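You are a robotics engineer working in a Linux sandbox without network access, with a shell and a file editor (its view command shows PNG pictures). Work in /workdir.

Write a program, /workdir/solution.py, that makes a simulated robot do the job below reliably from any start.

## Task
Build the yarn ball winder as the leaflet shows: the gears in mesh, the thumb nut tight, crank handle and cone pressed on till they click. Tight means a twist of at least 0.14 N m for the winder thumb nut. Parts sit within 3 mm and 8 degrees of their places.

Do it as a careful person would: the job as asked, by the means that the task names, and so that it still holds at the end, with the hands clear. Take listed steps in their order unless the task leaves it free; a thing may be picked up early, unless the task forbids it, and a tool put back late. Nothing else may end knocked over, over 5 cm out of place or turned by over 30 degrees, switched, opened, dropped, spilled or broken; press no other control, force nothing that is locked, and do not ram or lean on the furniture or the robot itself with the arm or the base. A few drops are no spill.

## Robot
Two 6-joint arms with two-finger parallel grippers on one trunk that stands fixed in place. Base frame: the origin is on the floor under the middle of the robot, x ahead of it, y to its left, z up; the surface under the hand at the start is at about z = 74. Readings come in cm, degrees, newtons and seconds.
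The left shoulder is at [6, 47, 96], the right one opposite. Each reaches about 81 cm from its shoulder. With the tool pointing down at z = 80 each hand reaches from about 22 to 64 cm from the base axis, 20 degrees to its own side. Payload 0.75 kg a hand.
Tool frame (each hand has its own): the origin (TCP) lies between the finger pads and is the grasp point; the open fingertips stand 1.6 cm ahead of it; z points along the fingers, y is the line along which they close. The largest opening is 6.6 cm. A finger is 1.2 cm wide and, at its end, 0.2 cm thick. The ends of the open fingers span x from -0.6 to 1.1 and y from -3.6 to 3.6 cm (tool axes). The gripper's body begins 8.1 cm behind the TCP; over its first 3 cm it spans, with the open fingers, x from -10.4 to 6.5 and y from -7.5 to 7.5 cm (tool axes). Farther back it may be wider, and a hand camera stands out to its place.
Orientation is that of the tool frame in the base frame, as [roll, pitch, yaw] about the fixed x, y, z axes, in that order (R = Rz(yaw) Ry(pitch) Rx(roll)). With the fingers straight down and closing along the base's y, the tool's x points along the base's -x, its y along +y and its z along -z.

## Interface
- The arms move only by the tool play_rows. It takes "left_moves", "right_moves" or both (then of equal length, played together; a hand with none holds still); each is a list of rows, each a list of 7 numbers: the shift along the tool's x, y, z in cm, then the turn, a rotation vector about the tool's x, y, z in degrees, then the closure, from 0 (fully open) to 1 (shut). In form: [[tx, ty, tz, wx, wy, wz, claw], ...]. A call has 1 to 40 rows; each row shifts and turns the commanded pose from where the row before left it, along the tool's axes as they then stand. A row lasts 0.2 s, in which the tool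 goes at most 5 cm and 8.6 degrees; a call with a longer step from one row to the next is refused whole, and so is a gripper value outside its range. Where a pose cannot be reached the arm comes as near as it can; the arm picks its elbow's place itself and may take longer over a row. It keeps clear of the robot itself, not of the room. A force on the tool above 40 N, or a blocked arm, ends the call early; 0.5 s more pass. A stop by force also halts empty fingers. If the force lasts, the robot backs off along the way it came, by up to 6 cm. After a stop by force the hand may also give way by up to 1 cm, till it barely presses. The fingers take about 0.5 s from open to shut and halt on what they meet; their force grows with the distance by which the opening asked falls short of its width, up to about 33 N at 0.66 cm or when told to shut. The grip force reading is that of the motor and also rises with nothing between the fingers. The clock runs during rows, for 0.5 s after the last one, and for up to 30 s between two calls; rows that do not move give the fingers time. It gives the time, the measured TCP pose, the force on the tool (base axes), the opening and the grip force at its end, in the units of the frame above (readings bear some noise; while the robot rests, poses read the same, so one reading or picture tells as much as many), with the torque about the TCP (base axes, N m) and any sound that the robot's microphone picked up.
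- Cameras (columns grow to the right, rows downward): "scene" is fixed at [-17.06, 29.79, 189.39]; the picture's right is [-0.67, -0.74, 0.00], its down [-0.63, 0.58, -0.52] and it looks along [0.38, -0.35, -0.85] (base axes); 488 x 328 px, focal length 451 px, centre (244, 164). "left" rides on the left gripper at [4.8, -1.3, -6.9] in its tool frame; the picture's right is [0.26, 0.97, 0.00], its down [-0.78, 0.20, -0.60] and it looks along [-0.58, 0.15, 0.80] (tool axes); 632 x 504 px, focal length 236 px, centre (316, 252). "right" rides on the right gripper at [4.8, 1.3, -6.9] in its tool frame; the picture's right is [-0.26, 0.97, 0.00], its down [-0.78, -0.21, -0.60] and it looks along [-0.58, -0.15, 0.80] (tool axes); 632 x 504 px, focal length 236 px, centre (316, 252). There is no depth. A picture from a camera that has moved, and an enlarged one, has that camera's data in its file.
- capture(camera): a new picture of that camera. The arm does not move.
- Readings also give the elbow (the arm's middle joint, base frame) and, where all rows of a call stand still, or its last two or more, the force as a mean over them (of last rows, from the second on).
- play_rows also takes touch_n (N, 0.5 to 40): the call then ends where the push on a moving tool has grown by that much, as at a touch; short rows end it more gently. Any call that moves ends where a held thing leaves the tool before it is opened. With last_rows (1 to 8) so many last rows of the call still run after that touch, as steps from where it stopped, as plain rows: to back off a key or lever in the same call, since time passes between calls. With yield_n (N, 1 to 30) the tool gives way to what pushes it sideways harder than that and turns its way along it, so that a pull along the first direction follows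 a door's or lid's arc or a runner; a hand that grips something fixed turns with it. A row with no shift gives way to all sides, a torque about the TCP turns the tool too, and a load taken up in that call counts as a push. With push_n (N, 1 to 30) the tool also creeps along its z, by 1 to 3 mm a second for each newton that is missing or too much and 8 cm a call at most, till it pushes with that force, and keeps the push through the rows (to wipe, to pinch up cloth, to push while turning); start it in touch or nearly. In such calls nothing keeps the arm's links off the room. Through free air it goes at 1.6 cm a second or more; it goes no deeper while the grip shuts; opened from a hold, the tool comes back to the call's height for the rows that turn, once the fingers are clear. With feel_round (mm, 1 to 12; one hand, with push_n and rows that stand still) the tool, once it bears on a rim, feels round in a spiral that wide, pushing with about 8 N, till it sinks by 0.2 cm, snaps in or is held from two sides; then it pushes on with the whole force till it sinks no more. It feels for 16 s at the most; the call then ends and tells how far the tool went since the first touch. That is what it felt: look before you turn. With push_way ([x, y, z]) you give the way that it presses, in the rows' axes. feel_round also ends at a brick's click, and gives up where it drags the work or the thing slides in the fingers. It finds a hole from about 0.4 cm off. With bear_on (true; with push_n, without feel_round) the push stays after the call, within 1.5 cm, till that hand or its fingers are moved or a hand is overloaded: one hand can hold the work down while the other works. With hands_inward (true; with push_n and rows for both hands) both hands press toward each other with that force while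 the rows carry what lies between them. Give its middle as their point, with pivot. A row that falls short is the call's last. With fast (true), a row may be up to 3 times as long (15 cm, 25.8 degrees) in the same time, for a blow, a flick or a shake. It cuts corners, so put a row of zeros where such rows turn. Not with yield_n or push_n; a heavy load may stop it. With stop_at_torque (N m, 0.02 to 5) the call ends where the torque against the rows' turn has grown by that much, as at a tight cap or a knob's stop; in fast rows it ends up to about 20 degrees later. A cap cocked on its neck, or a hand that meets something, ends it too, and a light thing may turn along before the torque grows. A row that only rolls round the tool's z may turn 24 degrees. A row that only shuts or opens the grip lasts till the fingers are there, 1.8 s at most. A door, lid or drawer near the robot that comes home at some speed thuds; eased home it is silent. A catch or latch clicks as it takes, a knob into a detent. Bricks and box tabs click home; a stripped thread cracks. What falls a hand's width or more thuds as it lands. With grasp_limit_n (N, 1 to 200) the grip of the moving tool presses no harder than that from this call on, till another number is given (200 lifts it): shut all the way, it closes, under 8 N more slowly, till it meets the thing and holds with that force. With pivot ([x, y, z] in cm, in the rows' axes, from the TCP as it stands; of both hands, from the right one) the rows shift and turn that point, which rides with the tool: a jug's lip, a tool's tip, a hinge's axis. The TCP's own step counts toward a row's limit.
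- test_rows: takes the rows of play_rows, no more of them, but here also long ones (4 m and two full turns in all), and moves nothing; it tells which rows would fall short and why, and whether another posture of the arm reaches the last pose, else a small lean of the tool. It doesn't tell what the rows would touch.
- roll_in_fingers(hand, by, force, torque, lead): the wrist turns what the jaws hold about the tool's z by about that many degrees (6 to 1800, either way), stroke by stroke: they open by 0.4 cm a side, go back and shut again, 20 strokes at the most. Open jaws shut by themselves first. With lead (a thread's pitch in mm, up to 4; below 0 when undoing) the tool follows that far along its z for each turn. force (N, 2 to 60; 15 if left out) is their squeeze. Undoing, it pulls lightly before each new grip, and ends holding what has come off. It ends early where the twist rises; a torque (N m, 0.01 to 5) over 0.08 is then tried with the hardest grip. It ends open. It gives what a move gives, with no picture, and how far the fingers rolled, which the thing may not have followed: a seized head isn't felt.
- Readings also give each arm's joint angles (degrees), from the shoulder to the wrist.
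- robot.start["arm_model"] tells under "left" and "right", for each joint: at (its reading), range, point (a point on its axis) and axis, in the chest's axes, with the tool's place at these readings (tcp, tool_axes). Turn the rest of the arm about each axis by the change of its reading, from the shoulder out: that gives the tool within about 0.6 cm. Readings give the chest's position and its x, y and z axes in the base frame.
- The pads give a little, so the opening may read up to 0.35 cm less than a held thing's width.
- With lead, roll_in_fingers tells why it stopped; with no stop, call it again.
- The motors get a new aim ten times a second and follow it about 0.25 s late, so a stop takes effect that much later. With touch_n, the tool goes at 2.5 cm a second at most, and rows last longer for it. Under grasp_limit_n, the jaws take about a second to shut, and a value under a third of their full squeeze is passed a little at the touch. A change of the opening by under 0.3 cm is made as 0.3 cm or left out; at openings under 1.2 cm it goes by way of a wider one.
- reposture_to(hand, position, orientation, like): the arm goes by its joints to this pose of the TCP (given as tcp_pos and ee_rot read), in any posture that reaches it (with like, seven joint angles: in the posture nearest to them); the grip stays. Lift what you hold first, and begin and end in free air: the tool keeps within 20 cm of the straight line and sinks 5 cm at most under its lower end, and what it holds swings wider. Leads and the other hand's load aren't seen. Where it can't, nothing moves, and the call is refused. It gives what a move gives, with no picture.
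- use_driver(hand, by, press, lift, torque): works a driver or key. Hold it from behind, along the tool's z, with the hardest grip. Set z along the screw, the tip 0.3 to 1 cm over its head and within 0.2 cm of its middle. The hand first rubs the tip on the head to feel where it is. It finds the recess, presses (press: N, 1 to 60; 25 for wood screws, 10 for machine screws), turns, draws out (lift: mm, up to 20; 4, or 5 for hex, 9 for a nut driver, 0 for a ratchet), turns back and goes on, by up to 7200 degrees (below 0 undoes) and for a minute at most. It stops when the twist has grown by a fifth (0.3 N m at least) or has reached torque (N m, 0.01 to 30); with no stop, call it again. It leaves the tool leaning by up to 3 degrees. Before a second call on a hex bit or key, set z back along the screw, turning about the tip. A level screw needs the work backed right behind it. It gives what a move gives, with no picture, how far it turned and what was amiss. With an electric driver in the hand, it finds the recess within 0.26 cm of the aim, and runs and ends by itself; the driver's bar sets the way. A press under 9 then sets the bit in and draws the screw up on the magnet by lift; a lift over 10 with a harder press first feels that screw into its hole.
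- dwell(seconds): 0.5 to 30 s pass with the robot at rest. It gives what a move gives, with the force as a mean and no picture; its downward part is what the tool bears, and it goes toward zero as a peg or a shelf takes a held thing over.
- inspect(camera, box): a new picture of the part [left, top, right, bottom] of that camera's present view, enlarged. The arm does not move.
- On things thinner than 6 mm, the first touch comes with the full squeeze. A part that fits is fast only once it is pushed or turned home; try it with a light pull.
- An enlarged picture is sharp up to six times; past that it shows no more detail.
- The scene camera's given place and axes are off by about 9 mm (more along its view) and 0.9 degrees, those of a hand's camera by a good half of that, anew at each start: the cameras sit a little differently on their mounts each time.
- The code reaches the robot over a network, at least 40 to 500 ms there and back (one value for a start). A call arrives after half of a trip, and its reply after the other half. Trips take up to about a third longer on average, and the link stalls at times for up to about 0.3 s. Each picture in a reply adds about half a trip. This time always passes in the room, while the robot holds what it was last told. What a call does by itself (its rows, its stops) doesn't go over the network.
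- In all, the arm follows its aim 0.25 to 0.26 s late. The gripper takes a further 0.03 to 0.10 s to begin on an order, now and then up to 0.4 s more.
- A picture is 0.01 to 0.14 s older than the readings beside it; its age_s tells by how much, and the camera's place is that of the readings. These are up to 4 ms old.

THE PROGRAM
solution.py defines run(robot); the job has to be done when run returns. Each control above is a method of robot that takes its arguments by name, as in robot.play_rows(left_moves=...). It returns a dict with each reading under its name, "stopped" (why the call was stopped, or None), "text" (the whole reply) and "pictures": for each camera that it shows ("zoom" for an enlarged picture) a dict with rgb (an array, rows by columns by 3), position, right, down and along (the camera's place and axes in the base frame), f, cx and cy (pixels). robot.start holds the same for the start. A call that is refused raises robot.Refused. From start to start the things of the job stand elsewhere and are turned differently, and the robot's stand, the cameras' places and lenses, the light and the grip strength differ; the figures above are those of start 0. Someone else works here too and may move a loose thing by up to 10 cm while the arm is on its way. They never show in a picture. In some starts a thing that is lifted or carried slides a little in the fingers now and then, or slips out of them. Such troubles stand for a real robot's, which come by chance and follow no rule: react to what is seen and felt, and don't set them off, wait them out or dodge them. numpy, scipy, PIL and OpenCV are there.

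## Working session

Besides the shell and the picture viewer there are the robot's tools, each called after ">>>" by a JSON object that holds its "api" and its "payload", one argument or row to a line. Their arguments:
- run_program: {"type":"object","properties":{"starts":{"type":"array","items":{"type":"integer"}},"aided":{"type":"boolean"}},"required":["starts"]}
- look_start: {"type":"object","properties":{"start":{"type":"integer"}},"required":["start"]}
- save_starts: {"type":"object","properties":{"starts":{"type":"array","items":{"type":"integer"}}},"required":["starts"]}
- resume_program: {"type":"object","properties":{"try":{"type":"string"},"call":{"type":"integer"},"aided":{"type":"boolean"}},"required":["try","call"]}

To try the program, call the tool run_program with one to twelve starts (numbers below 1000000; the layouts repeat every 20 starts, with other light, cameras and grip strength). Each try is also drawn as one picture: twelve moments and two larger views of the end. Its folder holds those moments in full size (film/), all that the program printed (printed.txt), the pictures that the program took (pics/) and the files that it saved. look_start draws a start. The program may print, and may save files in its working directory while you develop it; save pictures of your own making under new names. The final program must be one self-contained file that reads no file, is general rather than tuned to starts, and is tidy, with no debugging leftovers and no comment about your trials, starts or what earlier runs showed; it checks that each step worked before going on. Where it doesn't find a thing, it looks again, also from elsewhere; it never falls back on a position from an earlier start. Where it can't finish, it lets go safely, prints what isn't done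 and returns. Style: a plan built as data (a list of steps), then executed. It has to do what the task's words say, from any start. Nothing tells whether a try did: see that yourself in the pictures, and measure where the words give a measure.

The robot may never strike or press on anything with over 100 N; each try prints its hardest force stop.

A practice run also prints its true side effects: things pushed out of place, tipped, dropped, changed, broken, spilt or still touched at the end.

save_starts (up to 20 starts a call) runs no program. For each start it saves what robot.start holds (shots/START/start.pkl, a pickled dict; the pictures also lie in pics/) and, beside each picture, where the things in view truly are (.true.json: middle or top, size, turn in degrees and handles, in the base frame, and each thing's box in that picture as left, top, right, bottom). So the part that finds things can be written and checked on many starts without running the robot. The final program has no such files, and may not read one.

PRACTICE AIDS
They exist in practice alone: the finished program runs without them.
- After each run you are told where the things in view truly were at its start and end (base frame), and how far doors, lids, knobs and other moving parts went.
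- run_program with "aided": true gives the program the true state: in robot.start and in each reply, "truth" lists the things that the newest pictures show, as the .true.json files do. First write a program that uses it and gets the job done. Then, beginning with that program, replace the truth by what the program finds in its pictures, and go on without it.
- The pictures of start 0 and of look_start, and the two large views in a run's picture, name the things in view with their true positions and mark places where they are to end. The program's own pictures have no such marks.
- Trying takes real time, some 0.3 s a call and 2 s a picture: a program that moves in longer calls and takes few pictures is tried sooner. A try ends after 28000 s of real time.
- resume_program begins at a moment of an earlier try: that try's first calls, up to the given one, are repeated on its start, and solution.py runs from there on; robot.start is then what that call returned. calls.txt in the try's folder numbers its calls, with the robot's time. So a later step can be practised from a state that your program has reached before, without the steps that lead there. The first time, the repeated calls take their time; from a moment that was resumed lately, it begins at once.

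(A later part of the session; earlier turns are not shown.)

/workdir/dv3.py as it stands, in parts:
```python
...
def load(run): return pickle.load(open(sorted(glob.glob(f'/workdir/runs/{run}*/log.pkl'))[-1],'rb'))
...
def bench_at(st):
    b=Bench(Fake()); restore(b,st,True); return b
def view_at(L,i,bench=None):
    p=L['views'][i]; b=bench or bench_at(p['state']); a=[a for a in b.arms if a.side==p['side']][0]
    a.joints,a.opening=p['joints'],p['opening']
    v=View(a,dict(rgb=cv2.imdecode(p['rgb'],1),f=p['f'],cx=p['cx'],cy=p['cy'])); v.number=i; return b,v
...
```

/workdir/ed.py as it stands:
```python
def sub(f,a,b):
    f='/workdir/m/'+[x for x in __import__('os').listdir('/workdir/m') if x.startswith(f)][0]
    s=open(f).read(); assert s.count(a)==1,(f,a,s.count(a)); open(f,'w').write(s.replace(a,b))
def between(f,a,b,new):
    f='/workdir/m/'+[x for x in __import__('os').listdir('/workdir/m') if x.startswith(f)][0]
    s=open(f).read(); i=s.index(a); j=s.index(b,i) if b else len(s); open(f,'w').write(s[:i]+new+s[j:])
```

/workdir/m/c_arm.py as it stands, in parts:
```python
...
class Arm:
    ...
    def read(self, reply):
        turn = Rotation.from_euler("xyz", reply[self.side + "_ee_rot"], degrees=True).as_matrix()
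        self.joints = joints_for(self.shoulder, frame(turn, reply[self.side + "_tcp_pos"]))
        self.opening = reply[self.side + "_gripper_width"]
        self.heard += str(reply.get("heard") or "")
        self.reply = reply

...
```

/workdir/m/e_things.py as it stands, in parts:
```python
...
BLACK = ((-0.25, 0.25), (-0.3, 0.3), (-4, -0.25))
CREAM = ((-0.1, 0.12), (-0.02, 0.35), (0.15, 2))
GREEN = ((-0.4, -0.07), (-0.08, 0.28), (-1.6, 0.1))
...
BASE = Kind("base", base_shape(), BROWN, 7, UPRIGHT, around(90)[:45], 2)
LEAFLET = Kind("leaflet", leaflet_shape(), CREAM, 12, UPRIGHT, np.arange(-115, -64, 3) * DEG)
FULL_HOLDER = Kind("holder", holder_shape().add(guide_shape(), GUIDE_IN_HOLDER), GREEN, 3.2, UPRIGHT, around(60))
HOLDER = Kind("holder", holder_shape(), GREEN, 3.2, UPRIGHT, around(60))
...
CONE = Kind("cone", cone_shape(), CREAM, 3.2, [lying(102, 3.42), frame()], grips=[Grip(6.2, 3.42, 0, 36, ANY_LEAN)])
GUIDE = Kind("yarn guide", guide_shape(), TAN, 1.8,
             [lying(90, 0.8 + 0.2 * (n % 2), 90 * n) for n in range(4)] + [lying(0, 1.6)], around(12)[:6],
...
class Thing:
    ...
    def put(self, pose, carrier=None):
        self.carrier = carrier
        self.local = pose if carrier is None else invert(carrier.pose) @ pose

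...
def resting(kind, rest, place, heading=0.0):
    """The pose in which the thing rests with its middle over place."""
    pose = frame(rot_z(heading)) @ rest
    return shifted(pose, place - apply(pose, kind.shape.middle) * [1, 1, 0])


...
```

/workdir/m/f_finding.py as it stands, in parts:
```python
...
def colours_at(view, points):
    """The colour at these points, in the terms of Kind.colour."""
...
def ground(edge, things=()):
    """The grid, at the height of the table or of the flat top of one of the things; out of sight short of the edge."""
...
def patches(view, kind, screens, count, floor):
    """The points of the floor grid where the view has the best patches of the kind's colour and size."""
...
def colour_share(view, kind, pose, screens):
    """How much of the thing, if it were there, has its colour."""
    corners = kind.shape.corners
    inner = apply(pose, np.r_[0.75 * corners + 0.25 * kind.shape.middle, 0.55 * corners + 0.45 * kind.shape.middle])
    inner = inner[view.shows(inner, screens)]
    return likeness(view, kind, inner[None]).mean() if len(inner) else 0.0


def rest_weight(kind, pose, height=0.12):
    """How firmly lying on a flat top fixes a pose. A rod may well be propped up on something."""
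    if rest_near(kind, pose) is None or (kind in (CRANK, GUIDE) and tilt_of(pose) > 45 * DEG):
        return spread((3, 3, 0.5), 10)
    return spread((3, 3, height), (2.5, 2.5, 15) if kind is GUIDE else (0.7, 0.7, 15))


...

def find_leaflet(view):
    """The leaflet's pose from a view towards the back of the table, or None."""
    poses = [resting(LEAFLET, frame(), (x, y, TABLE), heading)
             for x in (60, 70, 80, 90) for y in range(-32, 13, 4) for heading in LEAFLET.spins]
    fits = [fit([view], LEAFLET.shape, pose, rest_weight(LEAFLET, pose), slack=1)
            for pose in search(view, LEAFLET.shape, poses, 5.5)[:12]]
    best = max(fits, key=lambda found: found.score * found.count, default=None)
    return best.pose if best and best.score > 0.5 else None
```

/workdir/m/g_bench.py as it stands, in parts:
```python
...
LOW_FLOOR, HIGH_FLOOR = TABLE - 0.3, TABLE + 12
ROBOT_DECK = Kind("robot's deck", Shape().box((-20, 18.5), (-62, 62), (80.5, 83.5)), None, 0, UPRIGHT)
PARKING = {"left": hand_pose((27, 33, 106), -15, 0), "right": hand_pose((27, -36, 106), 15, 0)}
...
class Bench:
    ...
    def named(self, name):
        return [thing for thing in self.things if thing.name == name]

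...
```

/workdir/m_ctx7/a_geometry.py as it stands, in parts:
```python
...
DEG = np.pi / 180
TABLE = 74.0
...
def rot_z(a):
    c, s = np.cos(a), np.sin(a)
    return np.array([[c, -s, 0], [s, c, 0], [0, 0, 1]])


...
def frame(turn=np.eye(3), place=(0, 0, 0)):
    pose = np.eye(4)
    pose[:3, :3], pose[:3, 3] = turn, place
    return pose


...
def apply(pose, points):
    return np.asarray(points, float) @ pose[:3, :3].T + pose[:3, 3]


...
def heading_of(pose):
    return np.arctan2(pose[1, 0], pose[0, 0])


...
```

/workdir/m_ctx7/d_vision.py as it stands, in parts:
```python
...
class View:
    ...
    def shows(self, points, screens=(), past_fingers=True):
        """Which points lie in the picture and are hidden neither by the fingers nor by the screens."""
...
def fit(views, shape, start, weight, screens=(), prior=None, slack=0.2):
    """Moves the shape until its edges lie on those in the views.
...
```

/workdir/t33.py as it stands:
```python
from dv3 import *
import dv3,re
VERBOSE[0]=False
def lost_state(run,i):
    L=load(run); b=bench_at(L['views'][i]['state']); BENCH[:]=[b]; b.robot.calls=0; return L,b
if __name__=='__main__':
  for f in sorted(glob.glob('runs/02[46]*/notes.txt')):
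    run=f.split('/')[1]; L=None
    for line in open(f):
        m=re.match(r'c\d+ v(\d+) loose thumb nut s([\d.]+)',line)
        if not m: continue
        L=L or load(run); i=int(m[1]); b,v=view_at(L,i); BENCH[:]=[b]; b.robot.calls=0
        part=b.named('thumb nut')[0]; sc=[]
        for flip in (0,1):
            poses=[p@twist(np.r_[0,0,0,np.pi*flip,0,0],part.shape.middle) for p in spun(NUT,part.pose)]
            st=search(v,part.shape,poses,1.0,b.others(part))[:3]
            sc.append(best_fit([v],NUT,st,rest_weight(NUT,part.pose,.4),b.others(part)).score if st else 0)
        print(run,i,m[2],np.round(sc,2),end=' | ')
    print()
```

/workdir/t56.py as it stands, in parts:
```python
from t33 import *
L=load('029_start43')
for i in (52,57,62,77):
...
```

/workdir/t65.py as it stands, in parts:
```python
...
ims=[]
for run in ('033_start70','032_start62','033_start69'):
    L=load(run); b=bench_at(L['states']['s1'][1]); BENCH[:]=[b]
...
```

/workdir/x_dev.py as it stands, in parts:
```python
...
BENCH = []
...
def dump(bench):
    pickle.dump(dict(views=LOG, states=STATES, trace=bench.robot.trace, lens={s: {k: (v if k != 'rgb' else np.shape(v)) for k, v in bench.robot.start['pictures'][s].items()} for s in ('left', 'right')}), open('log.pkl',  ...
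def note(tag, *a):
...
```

View /workdir/v/m.png

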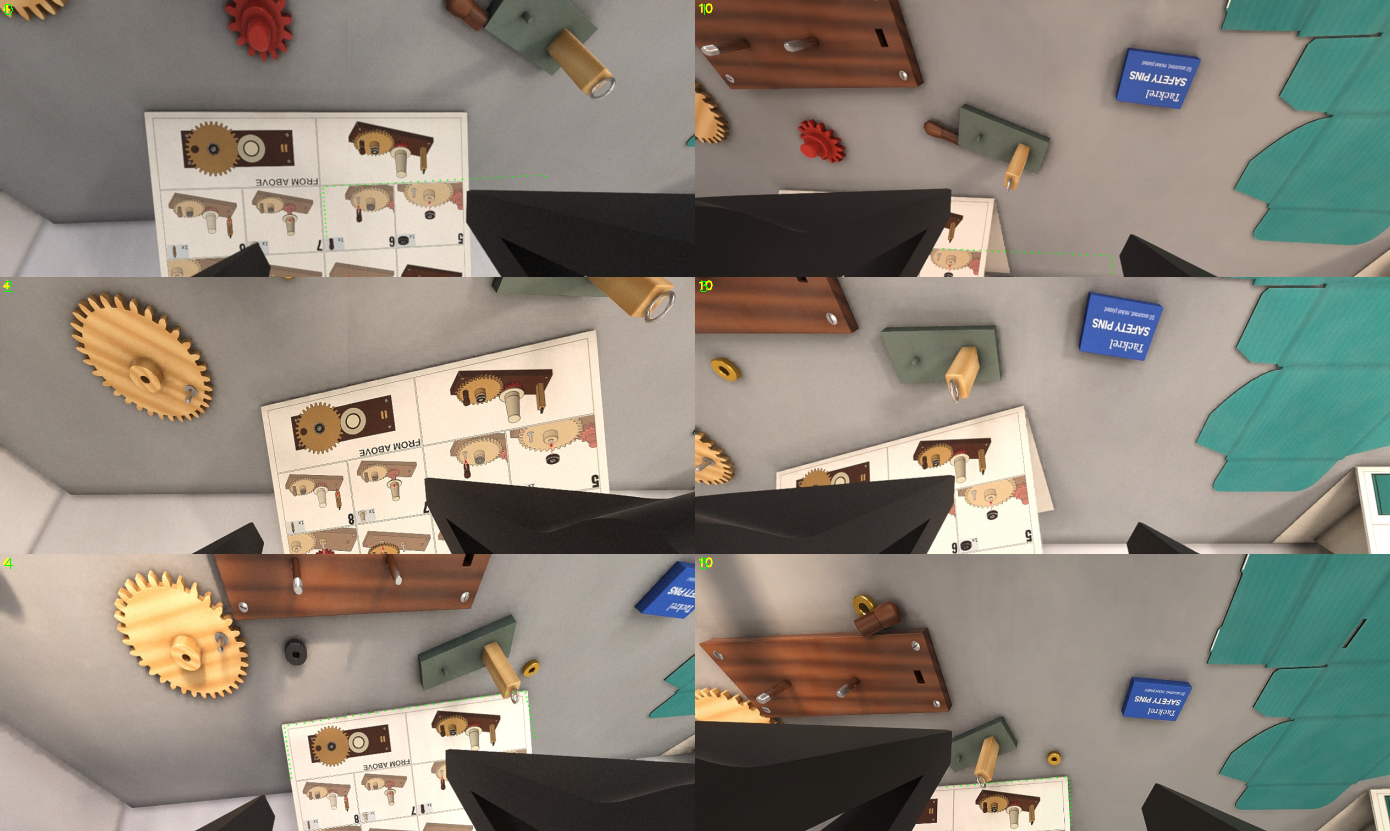

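```bash
cd /workdir && python - <<'E'
from ed import *
sub('e_', 'CREAM = ((-0.1, 0.12), (-0.02, 0.35), (0.15, 2))', 'CREAM = ((-0.2, 0.14), (-0.17, 0.35), (0.15, 2))')
s=open('m/f_finding.py').read()
i=s.index('def find_leaflet(')
s=s[:i]+'''def find_leaflet(view):
    """The leaflet's pose from a view towards the back of the table, or None. It is brighter than what is round it."""
    poses = np.array([frame(rot_z(heading), (x, y, TABLE))
                      for x in range(56, 94) for y in range(-38, 12) for heading in LEAFLET.spins])
    face, brightness = np.array([0, -4.8, 13.2]), []
    for size in (0.93, 1.07):
        rim = face + size * (LEAFLET.shape.points - face)
        brightness.append(colours_at(view, rim @ poses[:, :3, :3].swapaxes(1, 2) + poses[:, None, :3, 3])[..., 2])
    steps = (brightness[0].clip(0, 0.4) - brightness[1].clip(0, 0.4)).mean(1)
    pose = poses[steps.argmax()]
    note("leaf", float(steps.max()), pose[:2, 3])
    return fit([view], LEAFLET.shape, pose, rest_weight(LEAFLET, pose), slack=0.7).pose if steps.max() > 0.1 else None
'''
open('m/f_finding.py','w').write(s)
E
cat > t66.py <<'E'
from t33 import *
import json
for f in sorted(glob.glob('runs/02[7-9]*/log.pkl')+glob.glob('runs/03*/log.pkl')):
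    run=f.split('/')[1]; L=load(run)
    if 's1' not in L['states']: continue
    b=bench_at(L['states']['s1'][1]); BENCH[:]=[b]; b.robot.calls=0
    vs=[view_at(L,i,b)[1] for i in range(13)]; v=max([v for v in vs if v.rgb.shape[1]>1000],key=lambda v:v.camera[0,2])
    t0=time.time(); p=find_leaflet(v); s=int(run[9:])
    print(s%20,s,NOTES[-1].split('leaf')[1],np.round(p[:2,3],1) if p is not None else None,round(heading_of(p)/DEG) if p is not None else '',f'{time.time()-t0:.1f}s')
E
python t66.py | sort -n | sed 's/  */ /g' | paste - - ; python - <<'E'
import json,glob
for s in range(20):
    for f in glob.glob(f'/workdir/shots/{s}/pics/*.true.json'):
        d=json.load(open(f)); d=d if isinstance(d,list) else d.get('things',d)
        l=[t for t in d if 'leaflet' in str(t.get('name'))]
        if l: print(s,[(t.get('middle'),t.get('turn')) for t in l][:1],end='; '); break
E
```

```text
0 40 0.34 [68. -5.] [68. -4.9] -89 0.3s	0 60 0.30 [68. -6.] [67.8 -5.1] -89 0.4s
1 41 0.30 [79. -9.] [78.7 -9.3] -93 0.4s	1 61 0.29 [79. -9.] [78.6 -9.3] -93 0.3s
2 42 0.33 [65. -5.] [64.8 -5.1] -77 0.3s	2 62 0.35 [65. -5.] [64.8 -5.1] -77 0.4s
3 43 0.30 [ 75. -18.] [ 74.6 -17.4] -90 0.3s	3 63 0.39 [ 74. -18.] [ 74.5 -17.6] -90 0.3s
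4 44 0.26 [77. -8.] [77.3 -7.2] -90 0.3s	4 64 0.36 [77. -7.] [77.2 -7.2] -90 0.3s
5 45 0.36 [ 86. -14.] [ 86.3 -14.1] -89 0.3s	5 65 0.27 [ 86. -18.] [ 86. -17.9] -89 0.4s
6 46 0.33 [ 74. -12.] [ 73.9 -12.4] -89 0.3s	6 66 0.28 [ 74. -12.] [ 74. -12.4] -89 0.4s
7 27 0.35 [81. -4.] [80.5 -4.3] -91 0.4s	7 47 0.35 [80. -3.] [80. -3.6] -90 0.3s
7 67 0.31 [81. -3.] [80.7 -2.9] -92 0.4s	8 48 0.39 [ 75. -13.] [ 75.1 -12.7] -91 0.3s
8 68 0.36 [ 75. -13.] [ 75.1 -12.7] -92 0.4s	9 49 0.38 [78. -2.] [77.7 -2.2] -86 0.3s
9 69 0.36 [78. -3.] [77.8 -2.3] -86 0.4s	10 30 0.22 [ 70. -19.] [ 70. -19.3] -91 0.4s
10 50 0.28 [ 69. -20.] [ 69. -19.5] -90 0.3s	10 70 0.34 [ 69. -20.] [ 69. -19.6] -91 0.4s
11 31 0.32 [ 67. -14.] [ 67.1 -13.5] -85 0.4s	11 51 0.37 [ 67. -14.] [ 66.9 -13.5] -83 0.4s
11 71 0.32 [ 67. -13.] [ 67.1 -13.6] -83 0.4s	12 32 0.37 [ 80. -24.] [ 79.8 -24.6] -88 0.4s
12 32 0.37 [ 81. -26.] [ 80.4 -26.1] -89 0.3s	12 52 0.39 [ 80. -27.] [ 80.2 -26.2] -89 0.3s
12 72 0.38 [ 80. -26.] [ 80.4 -26. ] -89 0.4s	13 33 0.25 [ 79. -18.] [ 78.3 -18.3] -84 0.4s
13 53 0.38 [ 78. -19.] [ 78.2 -18.4] -84 0.3s	13 73 0.38 [ 78. -19.] [ 78.1 -18.4] -84 0.4s
14 34 0.36 [ 80. -16.] [ 79.9 -14.9] -92 0.4s	14 54 0.37 [ 80. -14.] [ 79.9 -14.1] -93 0.3s
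14 74 0.31 [ 80. -15.] [ 79.7 -14.9] -93 0.4s	15 35 0.35 [69. -6.] [68.7 -6.1] -88 0.4s
15 55 0.36 [69. -6.] [68.6 -6.2] -89 0.3s	15 75 0.37 [69. -7.] [68.7 -6.4] -89 0.4s
16 36 0.36 [ 76. -23.] [ 75.8 -22.9] -90 0.3s	16 56 0.24 [ 76. -23.] [ 75.8 -22.7] -90 0.3s
17 37 0.29 [ 83. -18.] [ 82.6 -17. ] -83 0.4s	17 37 0.30 [ 83. -18.] [ 83.4 -17.2] -85 0.3s
17 57 0.31 [ 82. -17.] [ 82. -16.5] -85 0.4s	18 38 0.29 [ 77. -11.] [ 76.6 -11. ] -89 0.4s
18 58 0.30 [ 77. -11.] [ 77.2 -11.1] -89 0.4s	19 39 0.36 [69. -3.] [68.9 -3.4] -88 0.4s
19 59 0.33 [69. -3.] [68.7 -3.2] -89 0.4s	
0 [(None, None)]; 2 [(None, None)]; 3 [(None, None)]; 6 [(None, None)]; 10 [(None, None)]; 11 [(None, None)]; 13 [(None, None)]; 15 [(None, None)]; 19 [(None, None)]; 
```

```bash
cd /workdir && cat > t67.py <<'E'
from t33 import *
res={}; cols={}
fs=sorted(glob.glob('runs/02[7-9]*/log.pkl')+glob.glob('runs/03*/log.pkl'))[int(sys.argv[1])::2]
for f in fs:
    run=f.split('/')[1]; L=load(run)
    if 's1' not in L['states'] or run=='029_start43': continue
    b=bench_at(L['states']['s1'][1]); BENCH[:]=[b]; b.robot.calls=0
    if run=='033_start69': b.named('cone')[0].put(resting(CONE,CONE.rests[0],np.array([37,-41.3,74]),0))
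    vs=[view_at(L,i,b)[1] for i in range(15)]; vs=[v for v in vs if v.rgb.shape[1]>1000]
    fl=ground(b.edge); scr=[t for t in b.things if t.name in('base','leaflet',"robot's deck")]
    for t in b.things:
        if t.name in ('leaflet',"robot's deck",'yarn guide'): continue
        k=FULL_HOLDER if t.kind is HOLDER else t.kind; sc=[] if t.kind is BASE else scr
        n=sum(any(np.linalg.norm((p-t.middle)[:2])<0.6*k.size+1.3+3*(t.kind is BASE) for p in patches(v,k,sc,3,fl)) for v in vs)
        shown=[v for v in vs if v.shows(apply(t.pose,t.shape.corners),sc).mean()>.7]
        share=np.mean([colour_share(v,t.kind,t.pose,sc) for v in shown]) if shown else -1
        res.setdefault(t.name,[]).append((n,len(shown),round(float(share),2),run[9:]))
pickle.dump(res,open(f'/tmp/r{sys.argv[1]}.pkl','wb'))
E
(python t67.py 0 & python t67.py 1; wait); python - <<'E'
import pickle
a,b=[pickle.load(open(f'/tmp/r{i}.pkl','rb')) for i in (0,1)]
for k in a:
    r=a[k]+b[k]; print(k,sorted(r)[:6],'| share',sorted(r,key=lambda x:x[2])[:5])
E
cat runs/02[7-9]*/notes.txt runs/03*/notes.txt | awk '/STEP find/{f=1} /STEP make/{f=0} f&&/found/' | sed 's/^c[0-9]* v[0-9]* found //; s/\[.*//' | awk '{m=$NF; $NF=""; if(m<0.78) a[$0]=a[$0]" "m} END{for(k in a) print k,a[k]}'
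```

```text
base [(4, 2, 0.98, '37'), (4, 2, 0.99, '37'), (4, 2, 0.99, '65'), (4, 3, 0.7, '75'), (4, 3, 0.84, '36'), (4, 3, 0.9, '68')] | share [(5, 3, 0.67, '35'), (4, 3, 0.7, '75'), (4, 4, 0.72, '30'), (5, 3, 0.72, '58'), (5, 3, 0.76, '42')]
large gear [(3, 2, 0.94, '31'), (3, 2, 0.94, '51'), (3, 2, 0.94, '71'), (3, 3, 0.88, '69'), (3, 3, 0.94, '37'), (3, 3, 0.94, '37')] | share [(3, 3, 0.88, '69'), (5, 3, 0.88, '33'), (4, 4, 0.89, '45'), (4, 3, 0.89, '65'), (4, 4, 0.9, '60')]
holder [(2, 2, 0.72, '67'), (2, 2, 0.73, '47'), (2, 2, 0.73, '57'), (3, 2, 0.79, '53'), (3, 2, 0.8, '37'), (3, 2, 0.82, '37')] | share [(5, 4, 0.46, '52'), (3, 4, 0.54, '35'), (3, 3, 0.65, '44'), (3, 4, 0.7, '60'), (5, 4, 0.7, '55')]
small gear [(1, 1, 0.97, '65'), (1, 1, 0.99, '45'), (2, 2, 0.98, '58'), (2, 2, 0.99, '32'), (2, 2, 0.99, '32'), (2, 2, 0.99, '41')] | share [(4, 3, 0.59, '33'), (4, 2, 0.72, '59'), (3, 3, 0.76, '37'), (3, 2, 0.76, '44'), (3, 3, 0.77, '37')]
cone [(0, 2, 0.42, '69'), (2, 1, 0.86, '56'), (2, 1, 0.88, '36'), (2, 1, 0.92, '54'), (2, 1, 0.93, '74'), (2, 2, 0.83, '59')] | share [(0, 2, 0.42, '69'), (3, 3, 0.66, '30'), (3, 3, 0.68, '50'), (3, 3, 0.7, '70'), (3, 3, 0.74, '44')]
spacer [(1, 2, 0.5, '58'), (2, 1, 0.96, '57'), (2, 2, 0.51, '40'), (2, 2, 0.6, '38'), (2, 2, 0.96, '37'), (2, 2, 0.96, '37')] | share [(2, 3, 0.45, '33'), (1, 2, 0.5, '58'), (2, 2, 0.51, '40'), (2, 2, 0.6, '38'), (3, 2, 0.6, '60')]
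thumb nut [(1, 2, 0.67, '42'), (1, 2, 0.95, '35'), (1, 2, 1.0, '55'), (1, 2, 1.0, '75'), (2, 2, 0.68, '41'), (2, 2, 0.77, '62')] | share [(1, 2, 0.67, '42'), (2, 2, 0.68, '41'), (2, 2, 0.77, '62'), (3, 2, 0.86, '61'), (3, 3, 0.89, '30')]
crank handle [(0, 3, 0.94, '31'), (0, 3, 0.96, '51'), (0, 3, 0.97, '71'), (0, 4, 0.96, '60'), (0, 5, 0.96, '40'), (2, 2, 0.86, '59')] | share [(3, 2, 0.7, '73'), (4, 3, 0.86, '39'), (2, 2, 0.86, '59'), (3, 3, 0.89, '41'), (4, 4, 0.9, '27')]
holder   0.65 0.77 0.71 0.76 0.77 0.73 0.77 0.72 0.77 0.75 0.76 0.77 0.77 0.75 0.77 0.77 0.74
large gear   0.77
cone   0.65
yarn guide   0.74 0.62 0.72 0.76 0.76 0.64 0.74 0.74
crank handle   0.73 0.75 0.72 0.71 0.73 0.69 0.66
small gear   0.62 0.75 0.75
```

```bash
cd /workdir; ls; wc -l m/*.py; cat build.sh; cat t67.py
```

```text
__pycache__
armfit.py
base1.pkl
base2.pkl
build.sh
cal.pkl
calib.py
dv.py
dv2.py
dv3.py
e1.py
e2.py
e3.py
ed.py
ev.sh
fing.pkl
m
m_ctx4
m_ctx5
m_ctx6
m_ctx7
map.py
mkres.py
mont.py
nt.sh
parts0.py
pics
runs
shots
solution.py
src
start0
t1.py
t10.py
t11.py
t12.py
t13.py
t14.py
t15.py
t16.py
t17.py
t18.py
t2.py
t20.py
t21.out
t21.py
t22.py
t22b.py
t23.py
t24.py
t25.py
t25b.py
t25c.py
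t26.py
t27.py
t28.py
t3.py
t30.py
t31.py
t32.py
t33.py
t34.py
t35.py
t36.py
t37.py
t38.py
t39.py
t4.py
t40.py
t41.py
t42.py
t43.py
t44.py
t45.py
t46.py
t5.py
t50.py
t51.py
t52.py
t53.py
t54.py
t55.py
t56.py
t57.py
t58.py
t6.py
t60.py
t61.py
t62.py
t63.py
t64.py
t65.py
t66.py
t67.py
t7.py
t8.py
t9.py
tab.py
tq.py
tr.py
v
worlds.pkl
x_dev.py
x_drop.py
x_drop2.py
x_main.py
x_run1.py
x_run2.py
x_run3.py
x_run4.py
x_run5.py
x_run6.py
x_run7.py
x_run8.py
x_run9.py
x_state.py
x_survey.py
   118 m/a_geometry.py
   235 m/b_shapes.py
   192 m/c_arm.py
   162 m/d_vision.py
   132 m/e_things.py
   267 m/f_finding.py
   129 m/g_bench.py
   181 m/h_looking.py
   316 m/i_planning.py
   315 m/j_handling.py
   107 m/k_fastening.py
    52 m/l_steps.py
    50 m/w_plan.py
  2256 total
#!/bin/bash
# usage: build.sh [extra files...]  -> solution.py
cd /workdir && cat m/[a-w]_*.py "$@" > solution.py && python -m py_compile solution.py
from t33 import *
res={}; cols={}
fs=sorted(glob.glob('runs/02[7-9]*/log.pkl')+glob.glob('runs/03*/log.pkl'))[int(sys.argv[1])::2]
for f in fs:
    run=f.split('/')[1]; L=load(run)
    if 's1' not in L['states'] or run=='029_start43': continue
    b=bench_at(L['states']['s1'][1]); BENCH[:]=[b]; b.robot.calls=0
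    if run=='033_start69': b.named('cone')[0].put(resting(CONE,CONE.rests[0],np.array([37,-41.3,74]),0))
    vs=[view_at(L,i,b)[1] for i in range(15)]; vs=[v for v in vs if v.rgb.shape[1]>1000]
    fl=ground(b.edge); scr=[t for t in b.things if t.name in('base','leaflet',"robot's deck")]
    for t in b.things:
        if t.name in ('leaflet',"robot's deck",'yarn guide'): continue
        k=FULL_HOLDER if t.kind is HOLDER else t.kind; sc=[] if t.kind is BASE else scr
        n=sum(any(np.linalg.norm((p-t.middle)[:2])<0.6*k.size+1.3+3*(t.kind is BASE) for p in patches(v,k,sc,3,fl)) for v in vs)
        shown=[v for v in vs if v.shows(apply(t.pose,t.shape.corners),sc).mean()>.7]
        share=np.mean([colour_share(v,t.kind,t.pose,sc) for v in shown]) if shown else -1
        res.setdefault(t.name,[]).append((n,len(shown),round(float(share),2),run[9:]))
pickle.dump(res,open(f'/tmp/r{sys.argv[1]}.pkl','wb'))
```

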